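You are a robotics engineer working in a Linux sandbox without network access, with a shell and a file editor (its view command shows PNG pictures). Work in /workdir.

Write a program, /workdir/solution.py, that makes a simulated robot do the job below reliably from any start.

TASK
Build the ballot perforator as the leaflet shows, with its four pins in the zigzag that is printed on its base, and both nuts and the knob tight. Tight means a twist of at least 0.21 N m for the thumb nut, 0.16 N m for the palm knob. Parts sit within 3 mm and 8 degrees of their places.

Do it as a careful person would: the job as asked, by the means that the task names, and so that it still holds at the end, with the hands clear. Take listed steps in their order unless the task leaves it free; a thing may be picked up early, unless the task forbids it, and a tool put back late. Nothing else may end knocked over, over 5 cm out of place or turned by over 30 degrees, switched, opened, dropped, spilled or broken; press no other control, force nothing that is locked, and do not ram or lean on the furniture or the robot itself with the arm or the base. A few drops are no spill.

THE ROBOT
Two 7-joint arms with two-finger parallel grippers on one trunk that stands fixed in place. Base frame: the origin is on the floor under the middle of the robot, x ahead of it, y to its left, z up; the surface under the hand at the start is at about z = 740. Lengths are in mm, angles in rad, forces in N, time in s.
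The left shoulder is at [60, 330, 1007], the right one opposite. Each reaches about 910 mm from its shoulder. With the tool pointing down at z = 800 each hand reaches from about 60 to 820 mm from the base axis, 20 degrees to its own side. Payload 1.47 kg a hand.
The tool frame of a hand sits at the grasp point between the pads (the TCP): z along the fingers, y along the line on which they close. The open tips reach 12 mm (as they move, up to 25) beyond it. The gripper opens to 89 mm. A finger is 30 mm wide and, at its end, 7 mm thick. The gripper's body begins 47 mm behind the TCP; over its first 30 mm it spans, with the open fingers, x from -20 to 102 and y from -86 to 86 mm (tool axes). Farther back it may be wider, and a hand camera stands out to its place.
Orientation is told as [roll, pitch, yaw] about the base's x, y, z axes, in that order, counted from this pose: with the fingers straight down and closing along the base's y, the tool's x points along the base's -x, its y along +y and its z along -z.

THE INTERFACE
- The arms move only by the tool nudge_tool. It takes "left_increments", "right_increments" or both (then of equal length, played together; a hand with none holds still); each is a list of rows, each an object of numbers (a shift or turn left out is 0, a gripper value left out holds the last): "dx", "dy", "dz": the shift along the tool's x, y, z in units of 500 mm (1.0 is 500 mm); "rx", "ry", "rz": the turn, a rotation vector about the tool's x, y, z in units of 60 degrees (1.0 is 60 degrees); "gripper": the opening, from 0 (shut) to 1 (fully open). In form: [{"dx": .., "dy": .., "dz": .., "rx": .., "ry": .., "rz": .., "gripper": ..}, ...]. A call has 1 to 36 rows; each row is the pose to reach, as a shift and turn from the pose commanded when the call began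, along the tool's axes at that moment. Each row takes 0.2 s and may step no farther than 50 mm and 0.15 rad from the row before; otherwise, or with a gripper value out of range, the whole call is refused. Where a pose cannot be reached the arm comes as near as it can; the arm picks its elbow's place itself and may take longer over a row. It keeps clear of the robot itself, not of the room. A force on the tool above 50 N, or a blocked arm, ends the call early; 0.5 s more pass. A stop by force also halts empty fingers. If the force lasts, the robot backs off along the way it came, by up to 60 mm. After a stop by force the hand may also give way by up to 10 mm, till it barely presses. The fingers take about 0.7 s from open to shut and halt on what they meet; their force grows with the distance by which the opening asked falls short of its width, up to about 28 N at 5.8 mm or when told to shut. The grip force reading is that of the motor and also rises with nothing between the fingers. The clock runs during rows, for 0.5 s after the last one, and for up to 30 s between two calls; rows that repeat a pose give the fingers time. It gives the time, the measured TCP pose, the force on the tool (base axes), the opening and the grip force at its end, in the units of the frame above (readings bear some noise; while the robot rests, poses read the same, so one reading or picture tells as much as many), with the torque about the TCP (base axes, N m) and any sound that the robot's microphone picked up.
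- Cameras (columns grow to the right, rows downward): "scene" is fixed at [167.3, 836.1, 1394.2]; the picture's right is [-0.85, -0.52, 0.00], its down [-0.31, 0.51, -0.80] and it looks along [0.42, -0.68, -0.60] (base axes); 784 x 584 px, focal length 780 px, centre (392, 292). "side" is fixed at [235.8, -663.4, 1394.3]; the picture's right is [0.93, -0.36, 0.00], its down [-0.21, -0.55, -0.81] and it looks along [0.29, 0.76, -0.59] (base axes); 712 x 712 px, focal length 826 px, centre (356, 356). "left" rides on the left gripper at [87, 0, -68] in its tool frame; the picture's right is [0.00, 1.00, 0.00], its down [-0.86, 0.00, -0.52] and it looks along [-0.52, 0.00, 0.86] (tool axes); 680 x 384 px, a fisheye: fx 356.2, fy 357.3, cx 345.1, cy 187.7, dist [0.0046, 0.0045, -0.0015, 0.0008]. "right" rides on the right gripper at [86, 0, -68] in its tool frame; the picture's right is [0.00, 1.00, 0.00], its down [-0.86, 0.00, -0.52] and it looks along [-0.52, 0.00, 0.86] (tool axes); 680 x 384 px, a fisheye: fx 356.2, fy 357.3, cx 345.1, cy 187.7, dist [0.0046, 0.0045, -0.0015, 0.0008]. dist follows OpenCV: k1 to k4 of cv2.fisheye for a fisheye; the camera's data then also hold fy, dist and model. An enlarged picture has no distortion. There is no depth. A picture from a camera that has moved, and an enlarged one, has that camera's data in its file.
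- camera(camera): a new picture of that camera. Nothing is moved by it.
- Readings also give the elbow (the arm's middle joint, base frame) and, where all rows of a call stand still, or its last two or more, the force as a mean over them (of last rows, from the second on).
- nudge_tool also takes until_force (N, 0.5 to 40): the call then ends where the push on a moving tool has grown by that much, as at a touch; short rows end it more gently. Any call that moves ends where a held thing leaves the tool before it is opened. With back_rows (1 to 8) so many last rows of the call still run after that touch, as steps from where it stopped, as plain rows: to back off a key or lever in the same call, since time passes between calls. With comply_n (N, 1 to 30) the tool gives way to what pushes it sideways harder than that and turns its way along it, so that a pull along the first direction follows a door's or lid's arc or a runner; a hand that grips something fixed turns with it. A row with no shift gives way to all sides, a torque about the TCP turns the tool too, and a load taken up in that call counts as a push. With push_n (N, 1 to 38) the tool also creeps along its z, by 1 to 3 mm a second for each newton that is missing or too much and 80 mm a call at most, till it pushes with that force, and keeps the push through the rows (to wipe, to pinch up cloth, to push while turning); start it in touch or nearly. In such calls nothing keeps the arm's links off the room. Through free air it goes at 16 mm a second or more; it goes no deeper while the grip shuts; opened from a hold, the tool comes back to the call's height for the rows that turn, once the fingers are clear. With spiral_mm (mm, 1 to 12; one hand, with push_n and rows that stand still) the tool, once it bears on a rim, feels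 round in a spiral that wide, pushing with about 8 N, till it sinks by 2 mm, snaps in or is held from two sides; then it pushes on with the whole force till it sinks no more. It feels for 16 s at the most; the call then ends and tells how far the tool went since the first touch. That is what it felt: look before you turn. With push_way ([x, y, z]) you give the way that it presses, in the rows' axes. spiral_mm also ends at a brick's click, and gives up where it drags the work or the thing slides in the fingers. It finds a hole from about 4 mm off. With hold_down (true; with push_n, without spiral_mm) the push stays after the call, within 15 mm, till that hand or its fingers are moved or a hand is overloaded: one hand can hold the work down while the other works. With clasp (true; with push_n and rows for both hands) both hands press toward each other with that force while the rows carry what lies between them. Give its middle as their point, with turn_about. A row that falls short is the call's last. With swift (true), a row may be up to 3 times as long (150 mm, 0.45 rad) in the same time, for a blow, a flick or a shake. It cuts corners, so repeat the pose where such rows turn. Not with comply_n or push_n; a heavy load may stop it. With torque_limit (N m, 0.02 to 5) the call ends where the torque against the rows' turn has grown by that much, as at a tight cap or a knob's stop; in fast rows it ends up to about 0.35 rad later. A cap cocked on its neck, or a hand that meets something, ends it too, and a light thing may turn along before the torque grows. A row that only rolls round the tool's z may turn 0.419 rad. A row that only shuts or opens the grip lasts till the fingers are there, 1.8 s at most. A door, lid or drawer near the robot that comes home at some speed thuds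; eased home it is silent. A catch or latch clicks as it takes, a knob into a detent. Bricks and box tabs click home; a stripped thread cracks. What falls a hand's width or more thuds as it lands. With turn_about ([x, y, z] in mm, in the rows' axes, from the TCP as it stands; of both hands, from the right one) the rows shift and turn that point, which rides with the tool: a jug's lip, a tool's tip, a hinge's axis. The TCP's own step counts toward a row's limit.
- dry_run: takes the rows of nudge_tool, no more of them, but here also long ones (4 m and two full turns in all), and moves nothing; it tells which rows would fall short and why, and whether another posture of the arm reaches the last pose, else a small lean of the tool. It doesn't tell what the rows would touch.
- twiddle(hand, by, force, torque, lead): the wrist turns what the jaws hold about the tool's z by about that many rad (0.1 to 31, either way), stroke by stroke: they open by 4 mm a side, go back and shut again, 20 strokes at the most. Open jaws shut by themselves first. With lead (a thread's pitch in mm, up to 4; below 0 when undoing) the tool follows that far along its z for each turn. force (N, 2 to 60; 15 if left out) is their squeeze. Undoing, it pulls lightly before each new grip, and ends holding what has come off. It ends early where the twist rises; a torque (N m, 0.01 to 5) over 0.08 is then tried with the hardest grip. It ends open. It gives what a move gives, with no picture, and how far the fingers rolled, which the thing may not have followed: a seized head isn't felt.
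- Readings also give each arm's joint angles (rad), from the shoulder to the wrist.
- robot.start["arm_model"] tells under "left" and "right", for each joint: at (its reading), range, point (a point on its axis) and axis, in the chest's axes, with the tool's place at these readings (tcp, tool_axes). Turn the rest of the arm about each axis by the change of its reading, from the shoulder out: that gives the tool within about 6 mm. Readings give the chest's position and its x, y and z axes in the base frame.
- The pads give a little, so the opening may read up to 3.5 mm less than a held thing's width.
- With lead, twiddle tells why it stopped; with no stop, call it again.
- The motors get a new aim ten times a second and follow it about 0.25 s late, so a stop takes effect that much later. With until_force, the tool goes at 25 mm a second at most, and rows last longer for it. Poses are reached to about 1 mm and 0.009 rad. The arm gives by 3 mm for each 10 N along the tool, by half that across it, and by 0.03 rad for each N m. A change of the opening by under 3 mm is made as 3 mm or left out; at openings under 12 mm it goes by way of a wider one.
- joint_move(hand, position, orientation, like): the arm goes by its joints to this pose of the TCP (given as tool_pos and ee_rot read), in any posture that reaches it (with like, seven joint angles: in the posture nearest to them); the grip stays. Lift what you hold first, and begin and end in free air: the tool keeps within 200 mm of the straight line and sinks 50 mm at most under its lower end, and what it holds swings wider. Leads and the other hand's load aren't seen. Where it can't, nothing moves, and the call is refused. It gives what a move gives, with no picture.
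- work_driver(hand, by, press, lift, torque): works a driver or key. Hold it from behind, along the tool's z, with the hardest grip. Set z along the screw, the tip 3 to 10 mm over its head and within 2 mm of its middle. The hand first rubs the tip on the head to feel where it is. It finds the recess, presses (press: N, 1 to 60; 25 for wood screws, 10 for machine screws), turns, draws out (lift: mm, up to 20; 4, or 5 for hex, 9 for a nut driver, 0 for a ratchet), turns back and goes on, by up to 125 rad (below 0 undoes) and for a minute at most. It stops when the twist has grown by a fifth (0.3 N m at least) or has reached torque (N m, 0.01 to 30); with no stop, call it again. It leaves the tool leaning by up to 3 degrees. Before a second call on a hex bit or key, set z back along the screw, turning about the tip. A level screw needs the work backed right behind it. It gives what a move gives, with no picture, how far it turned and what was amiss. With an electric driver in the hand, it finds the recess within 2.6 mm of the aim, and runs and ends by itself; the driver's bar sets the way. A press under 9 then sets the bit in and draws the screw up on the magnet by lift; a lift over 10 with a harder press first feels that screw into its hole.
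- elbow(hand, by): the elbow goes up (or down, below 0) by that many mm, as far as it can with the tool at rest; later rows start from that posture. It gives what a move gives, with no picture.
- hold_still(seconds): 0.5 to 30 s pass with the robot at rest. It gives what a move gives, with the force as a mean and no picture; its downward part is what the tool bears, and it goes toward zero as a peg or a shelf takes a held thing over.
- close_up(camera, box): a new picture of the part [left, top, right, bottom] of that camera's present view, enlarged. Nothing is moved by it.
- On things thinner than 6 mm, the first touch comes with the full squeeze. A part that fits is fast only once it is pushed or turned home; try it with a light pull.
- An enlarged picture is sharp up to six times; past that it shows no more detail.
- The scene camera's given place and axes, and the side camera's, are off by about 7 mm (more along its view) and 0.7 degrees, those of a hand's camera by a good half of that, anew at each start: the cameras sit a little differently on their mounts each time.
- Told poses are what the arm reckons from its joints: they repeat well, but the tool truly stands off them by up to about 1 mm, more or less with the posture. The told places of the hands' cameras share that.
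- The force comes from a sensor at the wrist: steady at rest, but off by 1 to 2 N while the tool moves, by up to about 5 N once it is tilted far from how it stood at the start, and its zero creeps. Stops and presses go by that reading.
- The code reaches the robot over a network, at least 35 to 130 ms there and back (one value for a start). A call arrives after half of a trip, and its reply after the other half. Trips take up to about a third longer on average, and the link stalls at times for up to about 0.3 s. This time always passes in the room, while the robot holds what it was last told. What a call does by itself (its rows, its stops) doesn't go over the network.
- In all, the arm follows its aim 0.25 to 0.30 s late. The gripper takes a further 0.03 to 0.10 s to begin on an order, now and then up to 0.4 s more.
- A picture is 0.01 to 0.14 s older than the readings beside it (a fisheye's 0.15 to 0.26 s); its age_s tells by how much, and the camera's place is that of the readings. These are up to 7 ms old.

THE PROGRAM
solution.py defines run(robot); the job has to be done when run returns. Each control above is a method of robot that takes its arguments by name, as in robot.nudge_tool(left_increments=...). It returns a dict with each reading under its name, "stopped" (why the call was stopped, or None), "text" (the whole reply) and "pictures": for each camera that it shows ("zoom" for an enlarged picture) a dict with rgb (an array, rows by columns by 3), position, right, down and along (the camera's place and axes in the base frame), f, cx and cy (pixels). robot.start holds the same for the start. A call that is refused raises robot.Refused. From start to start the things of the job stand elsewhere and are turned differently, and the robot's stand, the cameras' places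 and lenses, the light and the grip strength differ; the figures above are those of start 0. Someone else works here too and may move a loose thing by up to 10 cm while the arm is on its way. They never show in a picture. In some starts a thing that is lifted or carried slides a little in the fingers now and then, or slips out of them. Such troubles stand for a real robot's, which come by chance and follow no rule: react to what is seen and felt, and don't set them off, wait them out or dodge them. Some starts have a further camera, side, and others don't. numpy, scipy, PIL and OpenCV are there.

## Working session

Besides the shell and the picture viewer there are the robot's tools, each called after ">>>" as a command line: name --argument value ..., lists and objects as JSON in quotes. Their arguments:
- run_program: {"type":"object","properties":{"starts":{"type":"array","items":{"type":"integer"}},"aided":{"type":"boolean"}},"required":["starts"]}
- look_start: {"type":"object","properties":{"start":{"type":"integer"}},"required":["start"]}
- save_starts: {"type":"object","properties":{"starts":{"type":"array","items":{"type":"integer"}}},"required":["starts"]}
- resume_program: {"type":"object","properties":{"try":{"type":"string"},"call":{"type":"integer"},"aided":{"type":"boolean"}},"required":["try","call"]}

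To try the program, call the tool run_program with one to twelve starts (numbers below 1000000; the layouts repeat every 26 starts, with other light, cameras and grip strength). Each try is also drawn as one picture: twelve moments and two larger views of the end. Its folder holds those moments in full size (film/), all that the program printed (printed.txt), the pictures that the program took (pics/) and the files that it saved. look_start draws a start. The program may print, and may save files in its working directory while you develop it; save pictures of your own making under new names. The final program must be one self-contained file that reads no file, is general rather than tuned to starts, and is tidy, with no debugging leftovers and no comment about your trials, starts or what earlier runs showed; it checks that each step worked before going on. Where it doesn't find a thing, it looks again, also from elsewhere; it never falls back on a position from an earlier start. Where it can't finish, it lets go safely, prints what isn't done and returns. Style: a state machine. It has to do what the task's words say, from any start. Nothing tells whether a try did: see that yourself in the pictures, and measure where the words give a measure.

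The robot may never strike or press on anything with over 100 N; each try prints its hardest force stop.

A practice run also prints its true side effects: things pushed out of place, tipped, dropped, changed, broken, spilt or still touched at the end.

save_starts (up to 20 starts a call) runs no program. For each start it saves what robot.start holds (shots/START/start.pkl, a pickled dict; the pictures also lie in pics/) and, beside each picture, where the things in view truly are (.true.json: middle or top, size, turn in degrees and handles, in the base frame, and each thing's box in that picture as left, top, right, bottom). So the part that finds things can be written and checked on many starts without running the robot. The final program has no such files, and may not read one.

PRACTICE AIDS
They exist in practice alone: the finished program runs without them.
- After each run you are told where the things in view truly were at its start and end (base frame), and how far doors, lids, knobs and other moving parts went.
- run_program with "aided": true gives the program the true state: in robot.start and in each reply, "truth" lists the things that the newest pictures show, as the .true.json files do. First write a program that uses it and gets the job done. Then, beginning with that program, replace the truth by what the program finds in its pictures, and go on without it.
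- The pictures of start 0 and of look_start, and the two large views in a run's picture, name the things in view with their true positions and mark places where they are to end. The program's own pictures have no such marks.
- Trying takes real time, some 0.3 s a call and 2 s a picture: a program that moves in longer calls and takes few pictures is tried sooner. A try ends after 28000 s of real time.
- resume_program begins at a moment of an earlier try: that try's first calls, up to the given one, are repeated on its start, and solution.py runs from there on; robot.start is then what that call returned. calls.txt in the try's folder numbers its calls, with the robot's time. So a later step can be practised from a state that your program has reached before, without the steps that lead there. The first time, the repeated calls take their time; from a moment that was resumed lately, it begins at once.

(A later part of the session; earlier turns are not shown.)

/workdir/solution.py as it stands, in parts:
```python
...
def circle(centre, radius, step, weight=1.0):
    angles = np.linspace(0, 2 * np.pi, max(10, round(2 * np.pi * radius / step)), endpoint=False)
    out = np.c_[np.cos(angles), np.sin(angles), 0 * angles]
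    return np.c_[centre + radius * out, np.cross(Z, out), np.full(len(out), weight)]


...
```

View /workdir/runs/047_start30010/film.png

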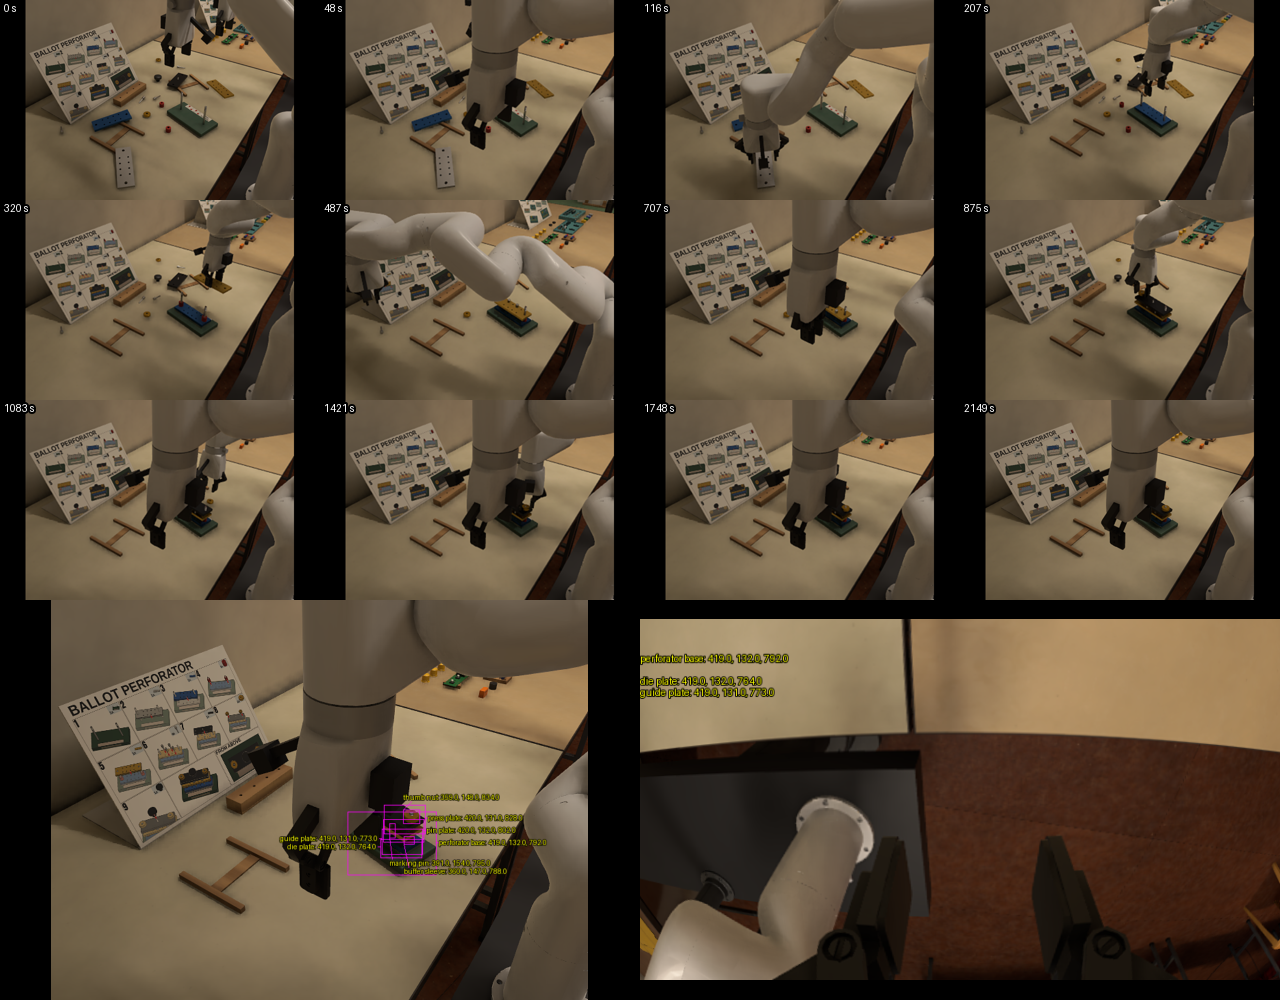

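>>> run_program --starts '[30020,30021,30022,30023,30024,30025,30026,30027]'

```text
start 30020: the program ran to its end; ended at 1591 s after 839 calls; force stops 0; side effects: none; picture: runs/048_start30020/film.png
truly, at the start (base frame, mm): perforator base middle [615.0, 178.0, 792.0], turned -94.0 degrees; die plate middle [452.0, 351.0, 744.0], turned -142.0 degrees; guide plate middle [429.0, 108.0, 745.0], turned -88.0 degrees; pin plate middle [493.0, -35.0, 744.0], turned 16.0 degrees; press plate middle [593.0, -225.0, 758.0], turned -101.0 degrees; marking pin middle [708.0, 493.0, 745.0], turned -167.0 degrees; marking pin middle [521.0, 133.0, 745.0], turned -35.0 degrees; marking pin middle [643.0, -40.0, 745.0], turned -1.0 degrees; marking pin middle [716.0, 20.0, 745.0], turned 78.0 degrees; buffer sleeve middle [726.0, 311.0, 750.0], turned -14.0 degrees; buffer sleeve middle [702.0, 368.0, 750.0], turned -14.0 degrees; thumb nut middle [679.0, -203.0, 747.0], turned -82.0 degrees; thumb nut middle [712.0, -57.0, 747.0], turned -145.0 degrees; palm knob middle [748.0, -165.0, 756.0], turned -152.0 degrees; plate rest middle [595.0, 375.0, 746.0], turned -90.0 degrees; circuit board middle [620.0, -764.0, 760.0], turned -90.0 degrees
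truly, at the end (base frame, mm): perforator base middle [615.0, 178.0, 792.0], turned -94.0 degrees; die plate middle [615.0, 179.0, 764.0], turned -94.0 degrees; guide plate middle [615.0, 179.0, 773.0], turned -94.0 degrees; pin plate middle [615.0, 179.0, 802.0], turned 86.0 degrees; press plate middle [614.0, 178.0, 828.0], turned 86.0 degrees; marking pin middle [599.0, 147.0, 795.0], turned 141.0 degrees; marking pin middle [629.0, 167.0, 795.0], turned 70.0 degrees; marking pin middle [602.0, 191.0, 795.0], turned -65.0 degrees; marking pin middle [631.0, 211.0, 794.0], turned 93.0 degrees; buffer sleeve middle [619.0, 240.0, 788.0], turned -18.0 degrees; buffer sleeve middle [610.0, 116.0, 788.0], turned -33.0 degrees; thumb nut middle [610.0, 117.0, 835.0], turned 113.0 degrees; thumb nut middle [620.0, 240.0, 834.0], turned 144.0 degrees; palm knob middle [614.0, 178.0, 844.0], turned 68.0 degrees
Fitted: die plate.
Fitted: guide plate.
Fitted: buffer sleeve.
Fitted: buffer sleeve.
Fitted: pin plate.
Fitted: marking pin.
Fitted: marking pin.
Fitted: marking pin.
Fitted: marking pin.
Fitted: press plate.
Fitted: thumb nut.
Fitted: thumb nut.
Fitted: palm knob.
The perforator is built, with both nuts and the knob tight.

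start 30021: the program ran to its end; ended at 2432 s after 1347 calls; force stops 0; side effects: none; picture: runs/048_start30021/film.png
truly, at the start (base frame, mm): perforator base middle [595.0, 140.0, 792.0], turned -90.0 degrees; die plate middle [468.0, 449.0, 744.0], turned -100.0 degrees; guide plate middle [662.0, 341.0, 757.0], turned -99.0 degrees; pin plate middle [501.0, -50.0, 753.0], turned 54.0 degrees; press plate middle [689.0, -221.0, 757.0], turned 107.0 degrees; marking pin middle [624.0, 470.0, 745.0], turned -170.0 degrees; marking pin middle [507.0, 74.0, 745.0], turned -63.0 degrees; marking pin middle [784.0, -208.0, 745.0], turned 12.0 degrees; marking pin middle [672.0, 60.0, 745.0], turned 159.0 degrees; buffer sleeve middle [481.0, 161.0, 750.0], turned 43.0 degrees; buffer sleeve middle [683.0, 220.0, 750.0], turned -156.0 degrees; thumb nut middle [779.0, -97.0, 747.0], turned -15.0 degrees; thumb nut middle [352.0, -93.0, 747.0], turned -32.0 degrees; palm knob middle [885.0, -210.0, 756.0], turned -87.0 degrees; circuit board middle [620.0, -764.0, 760.0], turned -90.0 degrees; board rest middle [620.0, -764.0, 746.0], turned -90.0 degrees
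truly, at the end (base frame, mm): perforator base middle [595.0, 140.0, 792.0], turned -90.0 degrees; die plate middle [595.0, 140.0, 764.0], turned -90.0 degrees; guide plate middle [595.0, 140.0, 773.0], turned -90.0 degrees; pin plate middle [595.0, 140.0, 802.0], turned 90.0 degrees; press plate middle [595.0, 140.0, 828.0], turned 90.0 degrees; marking pin middle [581.0, 151.0, 795.0], turned -48.0 degrees; marking pin middle [609.0, 173.0, 795.0], turned 36.0 degrees; marking pin middle [581.0, 107.0, 795.0], turned 76.0 degrees; marking pin middle [609.0, 129.0, 795.0], turned -165.0 degrees; buffer sleeve middle [596.0, 202.0, 788.0], turned 58.0 degrees; buffer sleeve middle [595.0, 77.0, 788.0], turned 172.0 degrees; thumb nut middle [596.0, 202.0, 834.0], turned -111.0 degrees; thumb nut middle [595.0, 78.0, 835.0], turned 179.0 degrees; palm knob middle [595.0, 141.0, 844.0], turned -58.0 degrees
Fitted: die plate.
Fitted: guide plate.
Fitted: buffer sleeve.
Fitted: buffer sleeve.
Setback: the pin plate has slipped.
Fitted: pin plate.
Setback: the grip has missed the marking pin.
Fitted: marking pin.
Fitted: marking pin.
Fitted: marking pin.
Fitted: marking pin.
Fitted: press plate.
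Setback: the thumb nut has slipped.
Fitted: thumb nut.
Setback: the thumb nut has slipped.
Fitted: thumb nut.
Fitted: palm knob.
The perforator is built, with both nuts and the knob tight.

start 30022: the program ran to its end; ended at 1454 s after 798 calls; force stops 0; side effects: none; picture: runs/048_start30022/film.png
truly, at the start (base frame, mm): perforator base middle [497.0, 134.0, 792.0], turned 101.0 degrees; die plate middle [600.0, 381.0, 756.0], turned 86.0 degrees; guide plate middle [678.0, 460.0, 752.0], turned -79.0 degrees; pin plate middle [476.0, -112.0, 751.0], turned -51.0 degrees; press plate middle [769.0, -208.0, 750.0], turned 97.0 degrees; marking pin middle [771.0, 498.0, 745.0], turned -53.0 degrees; marking pin middle [781.0, 275.0, 745.0], turned 12.0 degrees; marking pin middle [359.0, 213.0, 745.0], turned 44.0 degrees; marking pin middle [725.0, -77.0, 745.0], turned 8.0 degrees; buffer sleeve middle [771.0, 355.0, 750.0], turned -35.0 degrees; buffer sleeve middle [786.0, 423.0, 750.0], turned 79.0 degrees; thumb nut middle [608.0, -273.0, 747.0], turned 85.0 degrees; thumb nut middle [675.0, 135.0, 747.0], turned -96.0 degrees; palm knob middle [650.0, 39.0, 756.0], turned 74.0 degrees; plate rest middle [595.0, -95.0, 746.0], turned -90.0 degrees; plate rest middle [614.0, 327.0, 746.0], turned -85.0 degrees
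truly, at the end (base frame, mm): perforator base middle [496.0, 134.0, 792.0], turned 100.0 degrees; die plate middle [497.0, 134.0, 764.0], turned 100.0 degrees; guide plate middle [496.0, 134.0, 773.0], turned -79.0 degrees; pin plate middle [496.0, 134.0, 802.0], turned -79.0 degrees; press plate middle [496.0, 133.0, 828.0], turned 100.0 degrees; marking pin middle [512.0, 126.0, 795.0], turned -48.0 degrees; marking pin middle [503.0, 168.0, 795.0], turned -70.0 degrees; marking pin middle [489.0, 99.0, 795.0], turned 86.0 degrees; marking pin middle [481.0, 142.0, 795.0], turned 85.0 degrees; buffer sleeve middle [508.0, 73.0, 788.0], turned -52.0 degrees; buffer sleeve middle [484.0, 194.0, 788.0], turned 105.0 degrees; thumb nut middle [508.0, 73.0, 835.0], turned -141.0 degrees; thumb nut middle [485.0, 195.0, 835.0], turned -97.0 degrees; palm knob middle [496.0, 133.0, 844.0], turned -35.0 degrees
Fitted: die plate.
Fitted: guide plate.
Setback: the grip has missed the buffer sleeve.
Fitted: buffer sleeve.
Fitted: buffer sleeve.
Fitted: pin plate.
Fitted: marking pin.
Fitted: marking pin.
Fitted: marking pin.
Fitted: marking pin.
Fitted: press plate.
Fitted: thumb nut.
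Fitted: thumb nut.
Fitted: palm knob.
The perforator is built, with both nuts and the knob tight.

start 30023: the program ran to its end; ended at 1301 s after 709 calls; force stops 0; side effects: none; picture: runs/048_start30023/film.png
truly, at the start (base frame, mm): perforator base middle [620.0, 141.0, 792.0], turned -96.0 degrees; die plate middle [459.0, 147.0, 744.0], turned -129.0 degrees; guide plate middle [422.0, 335.0, 745.0], turned -93.0 degrees; pin plate middle [510.0, -161.0, 755.0], turned 73.0 degrees; press plate middle [631.0, -87.0, 762.0], turned -91.0 degrees; marking pin middle [728.0, 312.0, 745.0], turned -28.0 degrees; marking pin middle [701.0, -149.0, 745.0], turned 101.0 degrees; marking pin middle [335.0, 78.0, 745.0], turned 39.0 degrees; marking pin middle [526.0, 269.0, 745.0], turned 18.0 degrees; buffer sleeve middle [614.0, 515.0, 750.0], turned -146.0 degrees; buffer sleeve middle [577.0, 272.0, 750.0], turned 137.0 degrees; thumb nut middle [721.0, -75.0, 747.0], turned -170.0 degrees; thumb nut middle [812.0, -271.0, 747.0], turned 9.0 degrees; palm knob middle [621.0, -242.0, 756.0], turned -141.0 degrees; plate rest middle [595.0, 375.0, 746.0], turned -90.0 degrees; pin block middle [730.0, 140.0, 755.0], turned -90.0 degrees
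truly, at the end (base frame, mm): perforator base middle [620.0, 141.0, 792.0], turned -96.0 degrees; die plate middle [619.0, 141.0, 764.0], turned -96.0 degrees; guide plate middle [619.0, 141.0, 773.0], turned -96.0 degrees; pin plate middle [620.0, 142.0, 802.0], turned 84.0 degrees; press plate middle [619.0, 141.0, 828.0], turned -96.0 degrees; marking pin middle [632.0, 129.0, 795.0], turned 156.0 degrees; marking pin middle [607.0, 154.0, 795.0], turned 85.0 degrees; marking pin middle [602.0, 110.0, 795.0], turned 69.0 degrees; marking pin middle [636.0, 173.0, 795.0], turned 19.0 degrees; buffer sleeve middle [626.0, 202.0, 788.0], turned 178.0 degrees; buffer sleeve middle [613.0, 79.0, 788.0], turned 130.0 degrees; thumb nut middle [613.0, 80.0, 835.0], turned 97.0 degrees; thumb nut middle [626.0, 203.0, 834.0], turned -18.0 degrees; palm knob middle [619.0, 141.0, 844.0], turned 123.0 degrees
Fitted: die plate.
Fitted: guide plate.
Fitted: buffer sleeve.
Fitted: buffer sleeve.
Fitted: pin plate.
Fitted: marking pin.
Fitted: marking pin.
Fitted: marking pin.
Fitted: marking pin.
Fitted: press plate.
Fitted: thumb nut.
Fitted: thumb nut.
Fitted: palm knob.
The perforator is built, with both nuts and the knob tight.

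start 30024: the program ran to its end; ended at 1386 s after 774 calls; force stops 0; side effects: none; picture: runs/048_start30024/film.png
truly, at the start (base frame, mm): perforator base middle [503.0, 155.0, 792.0], turned 170.0 degrees; die plate middle [526.0, 407.0, 756.0], turned -96.0 degrees; guide plate middle [635.0, 445.0, 754.0], turned 57.0 degrees; pin plate middle [446.0, 26.0, 752.0], turned -162.0 degrees; press plate middle [507.0, -150.0, 758.0], turned 128.0 degrees; marking pin middle [636.0, 204.0, 745.0], turned 21.0 degrees; marking pin middle [772.0, 424.0, 745.0], turned -3.0 degrees; marking pin middle [828.0, -185.0, 745.0], turned -83.0 degrees; marking pin middle [587.0, 273.0, 745.0], turned -78.0 degrees; buffer sleeve middle [464.0, 259.0, 750.0], turned 89.0 degrees; buffer sleeve middle [729.0, 354.0, 750.0], turned -66.0 degrees; thumb nut middle [639.0, 114.0, 747.0], turned 168.0 degrees; thumb nut middle [727.0, -216.0, 747.0], turned 39.0 degrees; palm knob middle [748.0, -3.0, 756.0], turned 55.0 degrees; plate rest middle [540.0, -42.0, 746.0], turned -107.0 degrees; plate rest middle [576.0, 380.0, 746.0], turned -99.0 degrees
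truly, at the end (base frame, mm): perforator base middle [503.0, 155.0, 792.0], turned 170.0 degrees; die plate middle [503.0, 155.0, 764.0], turned 170.0 degrees; guide plate middle [503.0, 155.0, 773.0], turned -10.0 degrees; pin plate middle [503.0, 156.0, 802.0], turned 170.0 degrees; press plate middle [503.0, 155.0, 828.0], turned 169.0 degrees; marking pin middle [489.0, 143.0, 795.0], turned -175.0 degrees; marking pin middle [473.0, 175.0, 795.0], turned -19.0 degrees; marking pin middle [533.0, 136.0, 795.0], turned 134.0 degrees; marking pin middle [516.0, 167.0, 795.0], turned -9.0 degrees; buffer sleeve middle [442.0, 166.0, 788.0], turned 108.0 degrees; buffer sleeve middle [564.0, 144.0, 788.0], turned -77.0 degrees; thumb nut middle [564.0, 144.0, 834.0], turned 168.0 degrees; thumb nut middle [442.0, 166.0, 835.0], turned -131.0 degrees; palm knob middle [503.0, 156.0, 844.0], turned -166.0 degrees
Fitted: die plate.
Fitted: guide plate.
Fitted: buffer sleeve.
Fitted: buffer sleeve.
Fitted: pin plate.
Fitted: marking pin.
Fitted: marking pin.
Fitted: marking pin.
Fitted: marking pin.
Fitted: press plate.
Fitted: thumb nut.
Fitted: thumb nut.
Fitted: palm knob.
The perforator is built, with both nuts and the knob tight.

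start 30025: the program ran to its end; ended at 1935 s after 1017 calls; force stops 0; side effects: none; picture: runs/048_start30025/film.png
truly, at the start (base frame, mm): perforator base middle [595.0, 100.0, 792.0], turned -90.0 degrees; die plate middle [609.0, 460.0, 756.0], turned -136.0 degrees; guide plate middle [389.0, 409.0, 745.0], turned -92.0 degrees; pin plate middle [509.0, -118.0, 751.0], turned -74.0 degrees; press plate middle [640.0, -104.0, 762.0], turned -88.0 degrees; marking pin middle [420.0, 120.0, 745.0], turned 65.0 degrees; marking pin middle [773.0, 394.0, 745.0], turned -4.0 degrees; marking pin middle [452.0, 46.0, 745.0], turned -174.0 degrees; marking pin middle [770.0, 13.0, 745.0], turned -131.0 degrees; buffer sleeve middle [578.0, 267.0, 750.0], turned 10.0 degrees; buffer sleeve middle [653.0, 225.0, 750.0], turned 159.0 degrees; thumb nut middle [737.0, -120.0, 747.0], turned 159.0 degrees; thumb nut middle [712.0, -35.0, 747.0], turned -178.0 degrees; palm knob middle [824.0, -181.0, 756.0], turned -46.0 degrees; plate rest middle [595.0, -106.0, 746.0], turned -88.0 degrees; plate rest middle [602.0, 390.0, 746.0], turned -71.0 degrees
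truly, at the end (base frame, mm): perforator base middle [595.0, 100.0, 792.0], turned -90.0 degrees; die plate middle [594.0, 99.0, 764.0], turned 90.0 degrees; guide plate middle [595.0, 101.0, 773.0], turned -90.0 degrees; pin plate middle [595.0, 100.0, 802.0], turned -90.0 degrees; press plate middle [595.0, 100.0, 828.0], turned -89.0 degrees; marking pin middle [581.0, 67.0, 795.0], turned 76.0 degrees; marking pin middle [609.0, 90.0, 795.0], turned 169.0 degrees; marking pin middle [581.0, 111.0, 795.0], turned 67.0 degrees; marking pin middle [609.0, 134.0, 795.0], turned 16.0 degrees; buffer sleeve middle [594.0, 161.0, 788.0], turned -20.0 degrees; buffer sleeve middle [595.0, 38.0, 788.0], turned 148.0 degrees; thumb nut middle [595.0, 38.0, 835.0], turned 127.0 degrees; thumb nut middle [594.0, 162.0, 834.0], turned -165.0 degrees; palm knob middle [595.0, 100.0, 844.0], turned 21.0 degrees
Setback: the die plate has slipped.
Fitted: die plate.
Fitted: guide plate.
Fitted: buffer sleeve.
Setback: the buffer sleeve is not where it was.
Fitted: buffer sleeve.
Fitted: pin plate.
Fitted: marking pin.
Fitted: marking pin.
Fitted: marking pin.
Fitted: marking pin.
Fitted: press plate.
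Fitted: thumb nut.
Fitted: thumb nut.
Setback: the palm knob has slipped.
Setback: the palm knob has slipped.
Fitted: palm knob.
The perforator is built, with both nuts and the knob tight.

start 30026: the program ran to its end; ended at 1672 s after 944 calls; force stops 0; side effects: none; picture: runs/048_start30026/film.png
truly, at the start (base frame, mm): perforator base middle [584.0, 134.0, 792.0], turned -84.0 degrees; die plate middle [508.0, 419.0, 756.0], turned -91.0 degrees; guide plate middle [710.0, 474.0, 745.0], turned -101.0 degrees; pin plate middle [443.0, -199.0, 744.0], turned -159.0 degrees; press plate middle [611.0, -60.0, 760.0], turned 166.0 degrees; marking pin middle [696.0, 339.0, 745.0], turned -156.0 degrees; marking pin middle [682.0, 129.0, 745.0], turned -44.0 degrees; marking pin middle [517.0, 267.0, 745.0], turned 114.0 degrees; marking pin middle [409.0, 27.0, 745.0], turned -62.0 degrees; buffer sleeve middle [412.0, 285.0, 750.0], turned -35.0 degrees; buffer sleeve middle [579.0, 272.0, 750.0], turned 123.0 degrees; thumb nut middle [784.0, -35.0, 747.0], turned 21.0 degrees; thumb nut middle [589.0, -249.0, 747.0], turned -118.0 degrees; palm knob middle [752.0, -153.0, 756.0], turned -65.0 degrees; plate rest middle [553.0, 419.0, 746.0], turned -91.0 degrees; plate rest middle [612.0, -99.0, 746.0], turned -79.0 degrees
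truly, at the end (base frame, mm): perforator base middle [584.0, 134.0, 792.0], turned -84.0 degrees; die plate middle [584.0, 134.0, 764.0], turned -84.0 degrees; guide plate middle [584.0, 135.0, 773.0], turned -84.0 degrees; pin plate middle [584.0, 135.0, 802.0], turned -84.0 degrees; press plate middle [584.0, 134.0, 828.0], turned -85.0 degrees; marking pin middle [574.0, 101.0, 795.0], turned 144.0 degrees; marking pin middle [594.0, 169.0, 795.0], turned 138.0 degrees; marking pin middle [599.0, 126.0, 795.0], turned 163.0 degrees; marking pin middle [569.0, 144.0, 795.0], turned -112.0 degrees; buffer sleeve middle [578.0, 196.0, 788.0], turned -31.0 degrees; buffer sleeve middle [590.0, 73.0, 788.0], turned 99.0 degrees; thumb nut middle [577.0, 196.0, 834.0], turned -111.0 degrees; thumb nut middle [590.0, 73.0, 836.0], turned -37.0 degrees; palm knob middle [583.0, 134.0, 844.0], turned 50.0 degrees; plate rest middle [553.0, 419.0, 746.0], turned -91.0 degrees
Fitted: die plate.
Fitted: guide plate.
Fitted: buffer sleeve.
Fitted: buffer sleeve.
Fitted: pin plate.
Fitted: marking pin.
Setback: the marking pin has slipped.
Fitted: marking pin.
Fitted: marking pin.
Fitted: marking pin.
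Fitted: press plate.
Fitted: thumb nut.
Fitted: thumb nut.
Fitted: palm knob.
The perforator is built, with both nuts and the knob tight.

start 30027: the program ran to its end; ended at 2324 s after 1284 calls; force stops 0; side effects: none; picture: runs/048_start30027/film.png
truly, at the start (base frame, mm): perforator base middle [630.0, 194.0, 792.0], turned -83.0 degrees; die plate middle [371.0, 339.0, 744.0], turned 161.0 degrees; guide plate middle [633.0, 500.0, 752.0], turned 99.0 degrees; pin plate middle [439.0, -11.0, 744.0], turned 35.0 degrees; press plate middle [651.0, -9.0, 760.0], turned 58.0 degrees; marking pin middle [768.0, 349.0, 745.0], turned 92.0 degrees; marking pin middle [598.0, 59.0, 745.0], turned -116.0 degrees; marking pin middle [506.0, 291.0, 745.0], turned 150.0 degrees; marking pin middle [773.0, -91.0, 745.0], turned -105.0 degrees; buffer sleeve middle [732.0, 509.0, 750.0], turned -172.0 degrees; buffer sleeve middle [781.0, 257.0, 750.0], turned -171.0 degrees; thumb nut middle [758.0, 3.0, 747.0], turned 79.0 degrees; thumb nut middle [491.0, 162.0, 747.0], turned -85.0 degrees; palm knob middle [663.0, -238.0, 756.0], turned -128.0 degrees; plate rest middle [570.0, -24.0, 746.0], turned -105.0 degrees; plate rest middle [593.0, 404.0, 746.0], turned -92.0 degrees
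truly, at the end (base frame, mm): perforator base middle [631.0, 194.0, 792.0], turned -83.0 degrees; die plate middle [631.0, 194.0, 764.0], turned -83.0 degrees; guide plate middle [630.0, 194.0, 773.0], turned 97.0 degrees; pin plate middle [631.0, 194.0, 802.0], turned 97.0 degrees; press plate middle [630.0, 193.0, 828.0], turned 97.0 degrees; marking pin middle [616.0, 204.0, 795.0], turned 108.0 degrees; marking pin middle [646.0, 185.0, 795.0], turned 74.0 degrees; marking pin middle [641.0, 228.0, 795.0], turned -136.0 degrees; marking pin middle [621.0, 160.0, 795.0], turned 74.0 degrees; buffer sleeve middle [638.0, 133.0, 788.0], turned 148.0 degrees; buffer sleeve middle [623.0, 255.0, 788.0], turned 147.0 degrees; thumb nut middle [623.0, 255.0, 834.0], turned -67.0 degrees; thumb nut middle [638.0, 132.0, 835.0], turned 69.0 degrees; palm knob middle [630.0, 193.0, 844.0], turned -73.0 degrees
Fitted: die plate.
Fitted: guide plate.
Fitted: buffer sleeve.
Fitted: buffer sleeve.
Fitted: pin plate.
Setback: the marking pin has slipped.
Setback: the marking pin has slipped.
Fitted: marking pin.
Fitted: marking pin.
Fitted: marking pin.
Fitted: marking pin.
Fitted: press plate.
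Fitted: thumb nut.
Setback: the thumb nut has slipped.
Fitted: thumb nut.
Setback: the palm knob has slipped.
Setback: the palm knob has slipped.
Fitted: palm knob.
The perforator is built, with both nuts and the knob tight.
```

```bash
cd /workdir && ls runs/048_start30026 runs/048_start30026/film | head -40 && ls runs/048_start30026/pics | wc -l && tail -40 runs/048_start30026/calls.txt | cut -c1-260 && cat dev/ev.sh
```

```text
runs/048_start30026:
calls.txt
film
film.png
pics
printed.txt
solution.py

runs/048_start30026/film:
00_0s.png
01_47s.png
02_88s.png
03_166s.png
04_258s.png
05_401s.png
06_558s.png
07_776s.png
08_959s.png
09_1181s.png
10_1385s.png
11_1672s.png
378
905 1583.0 s nudge_tool
906 1584.4 s nudge_tool
907 1585.0 s close_up
908 1591.4 s nudge_tool
909 1591.9 s close_up
910 1592.8 s nudge_tool
911 1594.2 s nudge_tool
912 1600.6 s nudge_tool
913 1602.0 s nudge_tool
914 1602.6 s close_up
915 1609.0 s nudge_tool
916 1609.5 s close_up
917 1610.4 s nudge_tool
918 1611.9 s nudge_tool
919 1620.7 s nudge_tool
920 1621.7 s nudge_tool
921 1622.2 s close_up
922 1628.6 s nudge_tool
923 1629.1 s close_up
924 1630.0 s nudge_tool
925 1631.2 s nudge_tool
926 1638.7 s nudge_tool
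927 1640.1 s nudge_tool
928 1640.7 s close_up
929 1647.9 s nudge_tool
930 1648.4 s close_up
931 1649.5 s nudge_tool
932 1651.0 s nudge_tool
933 1657.8 s nudge_tool
934 1659.0 s nudge_tool
935 1660.1 s nudge_tool
936 1661.3 s nudge_tool
937 1662.5 s nudge_tool
938 1663.6 s nudge_tool
939 1664.8 s nudge_tool
940 1665.8 s nudge_tool
941 1666.7 s nudge_tool
942 1667.7 s nudge_tool
943 1669.9 s joint_move
944 1672.0 s joint_move
#!/bin/bash
# ev.sh RUNPREFIX : events of all starts of a run
for d in /workdir/runs/$1*; do echo "== $(basename $d) $(tail -1 $d/printed.txt)"; grep -E "CHAOS|Setback|MISSING|HUNT|SHOVE|MOVED|TOUCH|REFUSED|Traceback|Error|Not done|passed its limit|left the tool|SNAP|thud|crack" $d/log.txt | sed -E 's/ +/ /g; s/Setback: //; s/the //g; s/joint_move.*nothing moved//; s/ F .*(passed its limit|left tool|thud).*/ \1/; s/\.0,/,/g; s/\.[0-9]+ / /g' | cut -c1-${3:-90} | head -${2:-12} | tr '\n' ';'; echo; done
```

```bash
cd /workdir && grep -n -i "zigzag\|def tighten" solution.py | head -30; awk '/def tighten/{f=1} f{print; n++} n>75{exit}' solution.py
```

```text
883:def read_zigzag(base, views):
1508:def leaflet_order(zigzag):
1514:            + [Seat(PIN, (x, y, 72), 34) for x, y in zigzag]
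1776:        zigzag = read_zigzag(self.base, close)
1777:        if zigzag is None:
1778:            raise Setback("the zigzag cannot be read")
1779:        self.open_seats = leaflet_order(zigzag)
2061:    def tighten(self):
    def tighten(self):
        """Turns on in small steps till the twist stays far over the mark, or is over it and the fingers can give no more."""
        hand, kind, centre, ground = self.hand, self.seat.kind, self.hand.held.middle, self.ground(self.seat)
        twists = np.zeros(1)  # in multiples of the mark
        if kind is NUT:  # its twist grows over a long way
            hand.wind(centre, min(free_turn(hand, ground, hand.aim, centre, 1) / 2 + 0.1, 1.6), torque_limit=2.4 * TIGHT[NUT])
        for _ in np.arange(0, min(free_turn(hand, ground, hand.aim, centre, 1) + 0.2, 2.2), 0.06):
            hand.wind(centre, 0.06, 0.021)
            twists = np.append(twists, (hand.torque(centre) - self.idle) / TIGHT[kind])
            if np.sum(twists > 1.4) >= (6 if kind is NUT else 20) or twists[-1] > 2.5:
                return self.check_thread
            if len(twists) > 9 and twists.max() < 0.5:
                break
        slipped = np.max(np.maximum.accumulate(twists) - twists) > 0.9
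        if np.sum(twists > 1.12) >= (3 if slipped else 15):
            return self.check_thread
        self.release_thread(0)
        return self.regrip

    def check_thread(self):
        """A part that is tight above its seat has bound, and is wound back."""
        hand, seat, centre = self.hand, self.seat, self.hand.held.middle
        bound = self.height(hand.held) > 3.5
        if bound:
            hand.wind(centre, -free_turn(hand, self.ground(seat), hand.aim, centre, -1))
        self.release_thread(40)
        if bound:
            raise Setback(f"the {seat.kind.name} binds above its seat")
        return self.done

    # ------------------------------------------------------------------ states: ending

    def done(self):
        """Ticks off a seat. Once both nuts are on, each of them is tightened once more."""
        seat, self.seat, self.attempts, self.detours, self.blanks = self.seat, None, 0, 0, []
        if seat in self.slack:
            self.slack.remove(seat)
        else:
            print(f"Fitted: {seat.kind.name}.")
            self.open_seats.remove(seat)
            self.filled.append(seat)
            self.slack += [seat] if seat.kind is NUT else []
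        return self.choose

    def empty_hand(self):
        hand = self.hand
        self.withdraw()
        if hand.load:
            goal = table_goal(self.ground(), hand.load.kind, hand.held.pose, 0)
            self.leave = way_to_leave(hand, self.ground(), hand.load, goal)
            if self.leave:
                self.lay_down()
            else:
                hand.slide(raised(hand.aim, TABLE - hand.held.middle[2]), 5, until_force=4)
                self.let_go(STANDOFF)

    def finish(self):
        """Lets go safely, takes the hands clear and tells what is not done."""
        for step in [self.empty_hand] + [functools.partial(hand.park, self.ground()) for hand in self.hands]:
            try:
                step()
            except Setback as setback:
                print(f"Setback: {setback}.")
        undone = [f"{seat.kind.name} not tightened" for seat in self.slack]
        undone += [f"{seat.kind.name} not fitted" for seat in self.open_seats]
        if undone or not self.filled:
            print(f"Not done: {', '.join(undone) or 'nothing is fitted'}.")
        else:
            print("The perforator is built, with both nuts and the knob tight.")


def run(robot):
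    Job(robot).run()
```

View /workdir/runs/048_start30026/film.png

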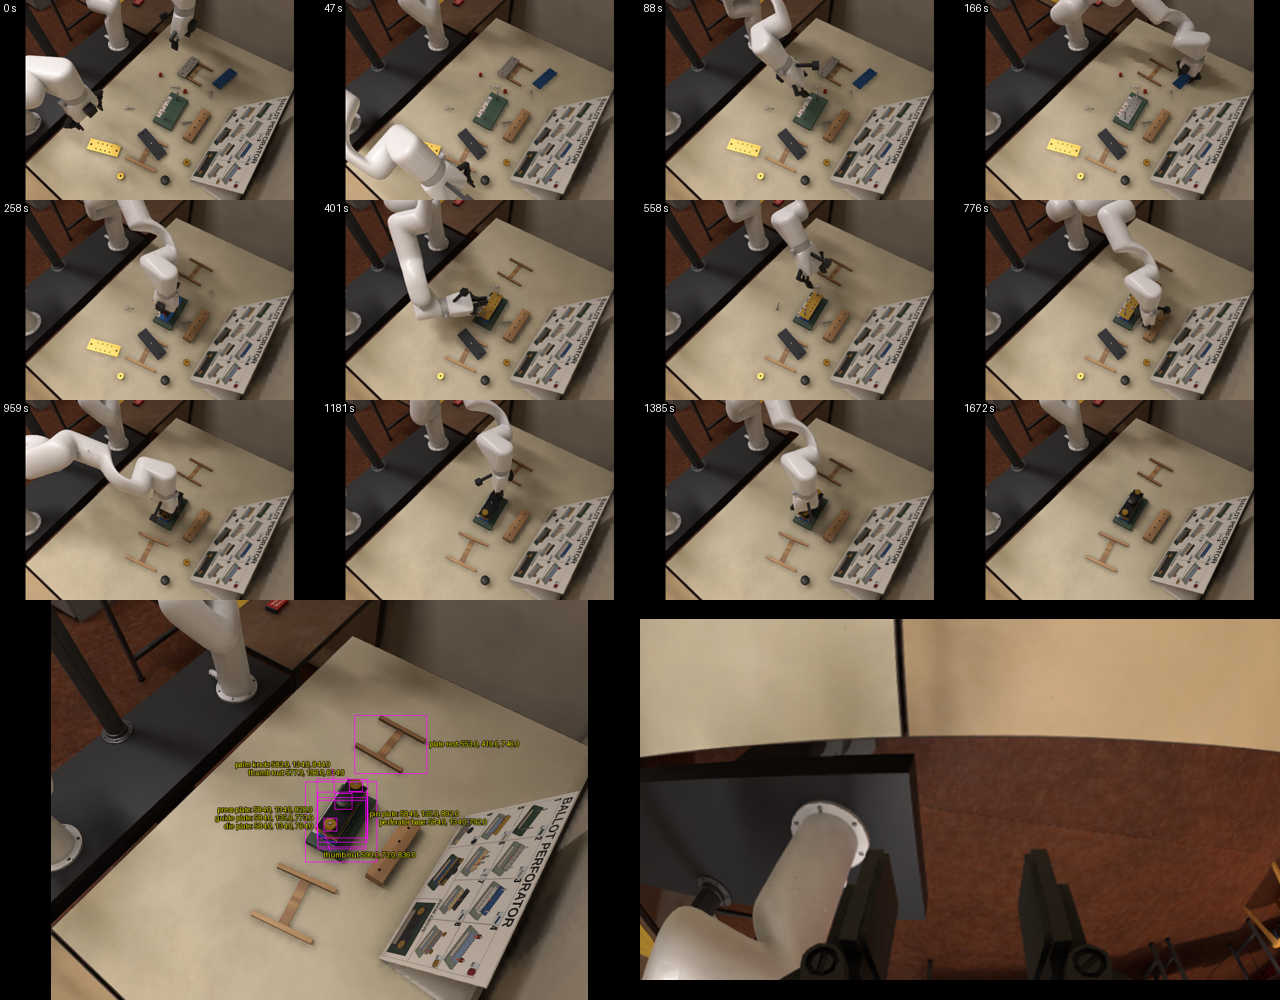

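```bash
cd /workdir && sed -n 875,915p solution.py; ls runs/048_start30026/pics | head -70 | tr '\n' ' '; cat runs/048_start30026/pics/$(ls runs/048_start30026/pics | grep zoom | grep json | head -1)
```

```text
    where, quality = best_fit(judged(refit(best_of(kind, [result], views, others)[0], 2)[0]) for result in results[:6])
    if kind is SLEEVE and where[:3, 2] @ (Z - X / 2) < 0:  # its ends are alike, so the nearer one counts as its top
        where = where @ spin(X, np.pi, kind.middle)
    if kind is PRESS and where[2, 2] > 0.5 and not shows_stud(where, views, others):
        where = where @ spin(X, np.pi, kind.solids[0].hull.mean(0))
    return where, quality


def read_zigzag(base, views):
    """The holes whose dots are red on the base's label, or None if that is not clear in each column."""
    dots, redness = carry(base.pose, np.c_[LABEL_DOTS, np.full(8, BASE_TOP)]), []
    for view in views:
        pixels = view.project(dots)
        if view.holds(pixels).all():
            redness.append(sample(view.colours, pixels[None])[0, :, 1])
    lead = np.diff(np.median(redness, 0).reshape(4, 2))[:, 0] if redness else np.zeros(4)
    return PIN_HOLES[2 * np.arange(4) + (lead > 0)] if np.all(np.abs(lead) > 0.25) else None


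# ---------------------------------------------------------------------------------------------- room to move

@functools.cache
def gripper_points(opening):
    """Points on the fingers and on the rest of the hand."""
    solids = gripper(opening).solids
    return (np.concatenate([solid.skin(7.0) for solid in solids[:4]]),
            np.concatenate([solid.skin(13.0) for solid in solids[4:]]))


class Ground:
    """How high things reach over each spot of the table, widened by any margin."""

    # Margin round the fingers, margin round and under the rest of the hand, and the cost of not having them.
    TIERS = ((1, 3, 2, np.inf), (3, 5, 4, 3.0), (5, 9, 7, 0.8), (9, 15, 12, 0.3))
    ARM_RADIUS = 55
    SAG = 15  # the arm picks its elbow's place itself, and may hang lower than planned

    def __init__(self, things):
        self.things, self.origin = things, AREA[0] - 150
        heights = np.full((np.ptp(AREA, axis=0) / CELL + 300 / CELL).astype(int), TABLE, np.float32)
        for thing in things:
000_left.json 000_left.png 000_right.json 000_right.png 000_scene.json 000_scene.png 000_side.json 000_side.png 004_zoom.json 004_zoom.png 006_zoom.json 006_zoom.png 009_zoom.json 009_zoom.png 011_zoom.json 011_zoom.png 014_zoom.json 014_zoom.png 018_zoom.json 018_zoom.png 021_zoom.json 021_zoom.png 024_zoom.json 024_zoom.png 026_zoom.json 026_zoom.png 031_zoom.json 031_zoom.png 035_zoom.json 035_zoom.png 037_zoom.json 037_zoom.png 040_zoom.json 040_zoom.png 043_zoom.json 043_zoom.png 045_zoom.json 045_zoom.png 048_zoom.json 048_zoom.png 050_zoom.json 050_zoom.png 053_zoom.json 053_zoom.png 055_zoom.json 055_zoom.png 060_zoom.json 060_zoom.png 063_zoom.json 063_zoom.png 066_zoom.json 066_zoom.png 068_zoom.json 068_zoom.png 073_zoom.json 073_zoom.png 081_zoom.json 081_zoom.png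 086_zoom.json 086_zoom.png 088_zoom.json 088_zoom.png 099_zoom.json 099_zoom.png 105_zoom.json 105_zoom.png 112_zoom.json 112_zoom.png 116_zoom.json 116_zoom.png {"position": [430.2, 539.7, 1089.7], "right": [0.0012, -1.0, -0.0027], "down": [-1.0, -0.0012, 0.0033], "along": [-0.0033, 0.0027, -1.0], "f": 504.0, "cx": 351.1, "cy": 330.3, "age_s": 0.247}
```

```bash
cd /workdir && grep -n "^LABEL_DOTS\|^BASE_TOP\|^PIN_HOLES\|^TABLE" solution.py; cat > dev/zz.py <<'E'
import json,glob,numpy as np,cv2
D={30020:((615,178,-94),[(599,147),(629,167),(602,191),(631,211)]),
30021:((595,140,-90),[(581,151),(609,173),(581,107),(609,129)]),
30022:((497,134,101),[(512,126),(503,168),(489,99),(481,142)]),
30023:((620,141,-96),[(632,129),(607,154),(602,110),(636,173)]),
30024:((503,155,170),[(489,143),(473,175),(533,136),(516,167)]),
30025:((595,100,-90),[(581,67),(609,90),(581,111),(609,134)]),
30026:((584,134,-84),[(574,101),(594,169),(599,126),(569,144)]),
30027:((630,194,-83),[(616,204),(646,185),(641,228),(621,160)])}
S=2.2;tiles=[]
for s,((bx,by,a),pins) in D.items():
    a=np.radians(a);R=np.array([[np.cos(a),-np.sin(a)],[np.sin(a),np.cos(a)]])
    u,v=np.meshgrid(np.arange(-100,100,1/S),-np.arange(-60,60,1/S))
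    P=np.dstack([np.dstack([u,v])@R.T+[bx,by],np.full(u.shape,760.)])
    best=None
    for f in sorted(glob.glob(f'runs/048_start{s}/pics/0[0-6]?_zoom.json')):
        c=json.load(open(f));im=cv2.imread(f[:-4]+'png');d=P-c['position'];z=d@c['along']
        if z.min()<20: continue
        x=c['cx']+c['f']*(d@c['right'])/z;y=c['cy']+c['f']*(d@c['down'])/z
        ins=((x>0)&(x<im.shape[1])&(y>0)&(y<im.shape[0])).mean()
        sc=(ins>0.93)*c['f']/z.mean()
        if best is None or sc>best[0]:best=(sc,cv2.remap(im,x.astype('f4'),y.astype('f4'),cv2.INTER_LINEAR),f)
    t=best[1]
    for p in pins:
        q=R.T@(np.array(p)-[bx,by]);cv2.circle(t,(int((q[0]+100)*S),int((60-q[1])*S)),8,(0,255,255),2)
    cv2.putText(t,str(s),(4,16),0,0.55,(255,255,255),2);tiles.append(t)
tiles.append(tiles[0]*0)
cv2.imwrite('dev/zz048.png',np.vstack([np.hstack(tiles[i:i+3]) for i in (0,3,6)]))
E
python3 dev/zz.py
```

```text
333:TABLE = 740.0
335:PIN_HOLES = grid((-33, -11, 11, 33), (-14, 14))
336:LABEL_DOTS = grid((-3.85, 15.0, 33.85, 52.7), (-41.85, -32.15))
```

View /workdir/dev/zz048.png

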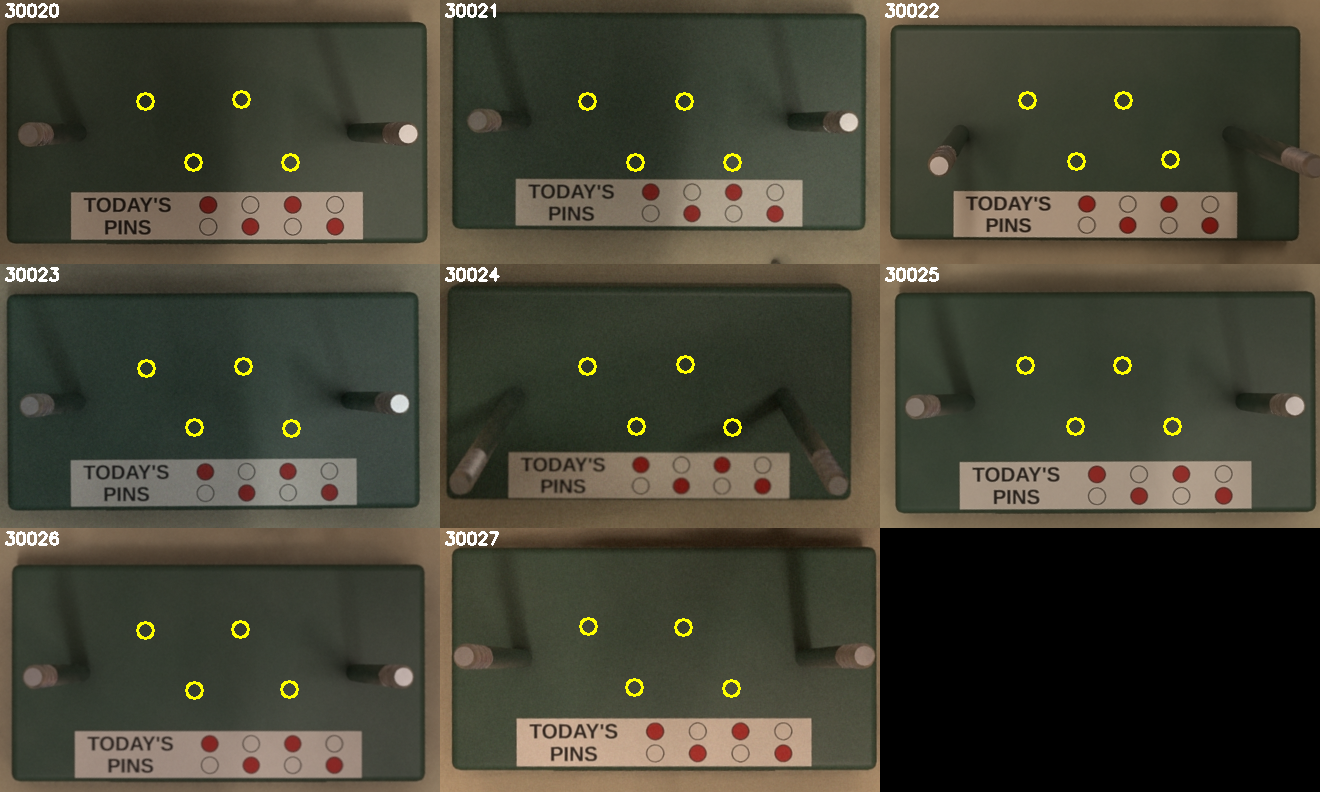

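```bash
cd /workdir; echo; cat dev/resume.py | head -60; echo ----; cat dev/mkat.py | head -60; echo ---; cat dev/build.sh
```

```text
"""resume.py RUN:CALL ... -> solution.py that goes on from the last snapshot at or before CALL"""
import sys,pickle,base64,os
os.system('/workdir/dev/build.sh dev/dbg.py')
for a in sys.argv[1:]:
    r,c=a.split(':'); S=pickle.load(open(f'/workdir/runs/{r}/dbg.pkl','rb'))['snaps']; n=max(k for k in S if k<=int(c)); print(r,'call',n,S[n][:2])
    open('/workdir/solution.py','a').write('_SNAP.append(%r)\n'%base64.b64encode(pickle.dumps((n,S[n]))))
----
"""writes dev/at_state.py: the job's state of plain run 038_start30008 for resume experiments"""
from pj import *
import pickle,base64
p=Plain('038_start30008'); V,things=p.start(); base=things[-1]
C=[n for n in p.N if n>V[-1].n][:8]
zz=read_zigzag(base,[p.view(n,'right' if i<4 else 'left') for i,n in enumerate(C)])
for kind in KIT: things+=find(kind,V,things,KIT[kind]-sum(t.kind is kind for t in things))
print([(t.kind.name,t.middle.round()) for t in things],zz)
st=pickle.load(open('/workdir/shots/30008/start.pkl','rb')); st.pop('truth',0); [q.pop('rgb') for q in st['pictures'].values()]
S=dict(start=st,cams={h:(c.told,c.mount,c.table_hue) for h,c in p.cams.items()},things=[(t.kind.name,t.pose) for t in things],zz=zz)
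open('at_state.py','w').write('\n_S = pickle.loads(base64.b64decode(%r))\n'%base64.b64encode(pickle.dumps(S))+'''
_init = Job.__init__
def _init2(self, robot):
    _init(self, type('R', (), dict(start=_S['start']))); self.link.robot = robot; self.link.readings = robot.hold_still(seconds=0.5)
    for h in self.hands: h.aim = h.pose
    for h in self.hands:
        told, mount, hue = _S['cams'][h.side]; h.camera.mount = h.camera.told @ inv(told) @ mount; h.camera.table_hue = hue
    self.things = [Thing(next(k for k in KIT if k.name == n), p) for n, p in _S['things'] if n not in ('die plate', 'guide plate')]
    self.base = self.things[1]; self.open_seats = leaflet_order(_S['zz']); self.filled = [self.open_seats.pop(0)]
    self.seat = self.open_seats[0]; self.open_seats = self.open_seats[:1]
    self.survey = lambda: experiment(self)
Job.__init__ = _init2
''')
---
#!/bin/bash
# builds dev/lib.py (for offline use) and, with arguments, solution.py = src + the given files
cd /workdir; cat src/*.py > dev/lib.py
if [ "$1" = final ]; then cat src/*.py | grep -v '# DBG$' > solution.py; elif [ -n "$1" ]; then cat src/*.py "$@" > solution.py; fi
```

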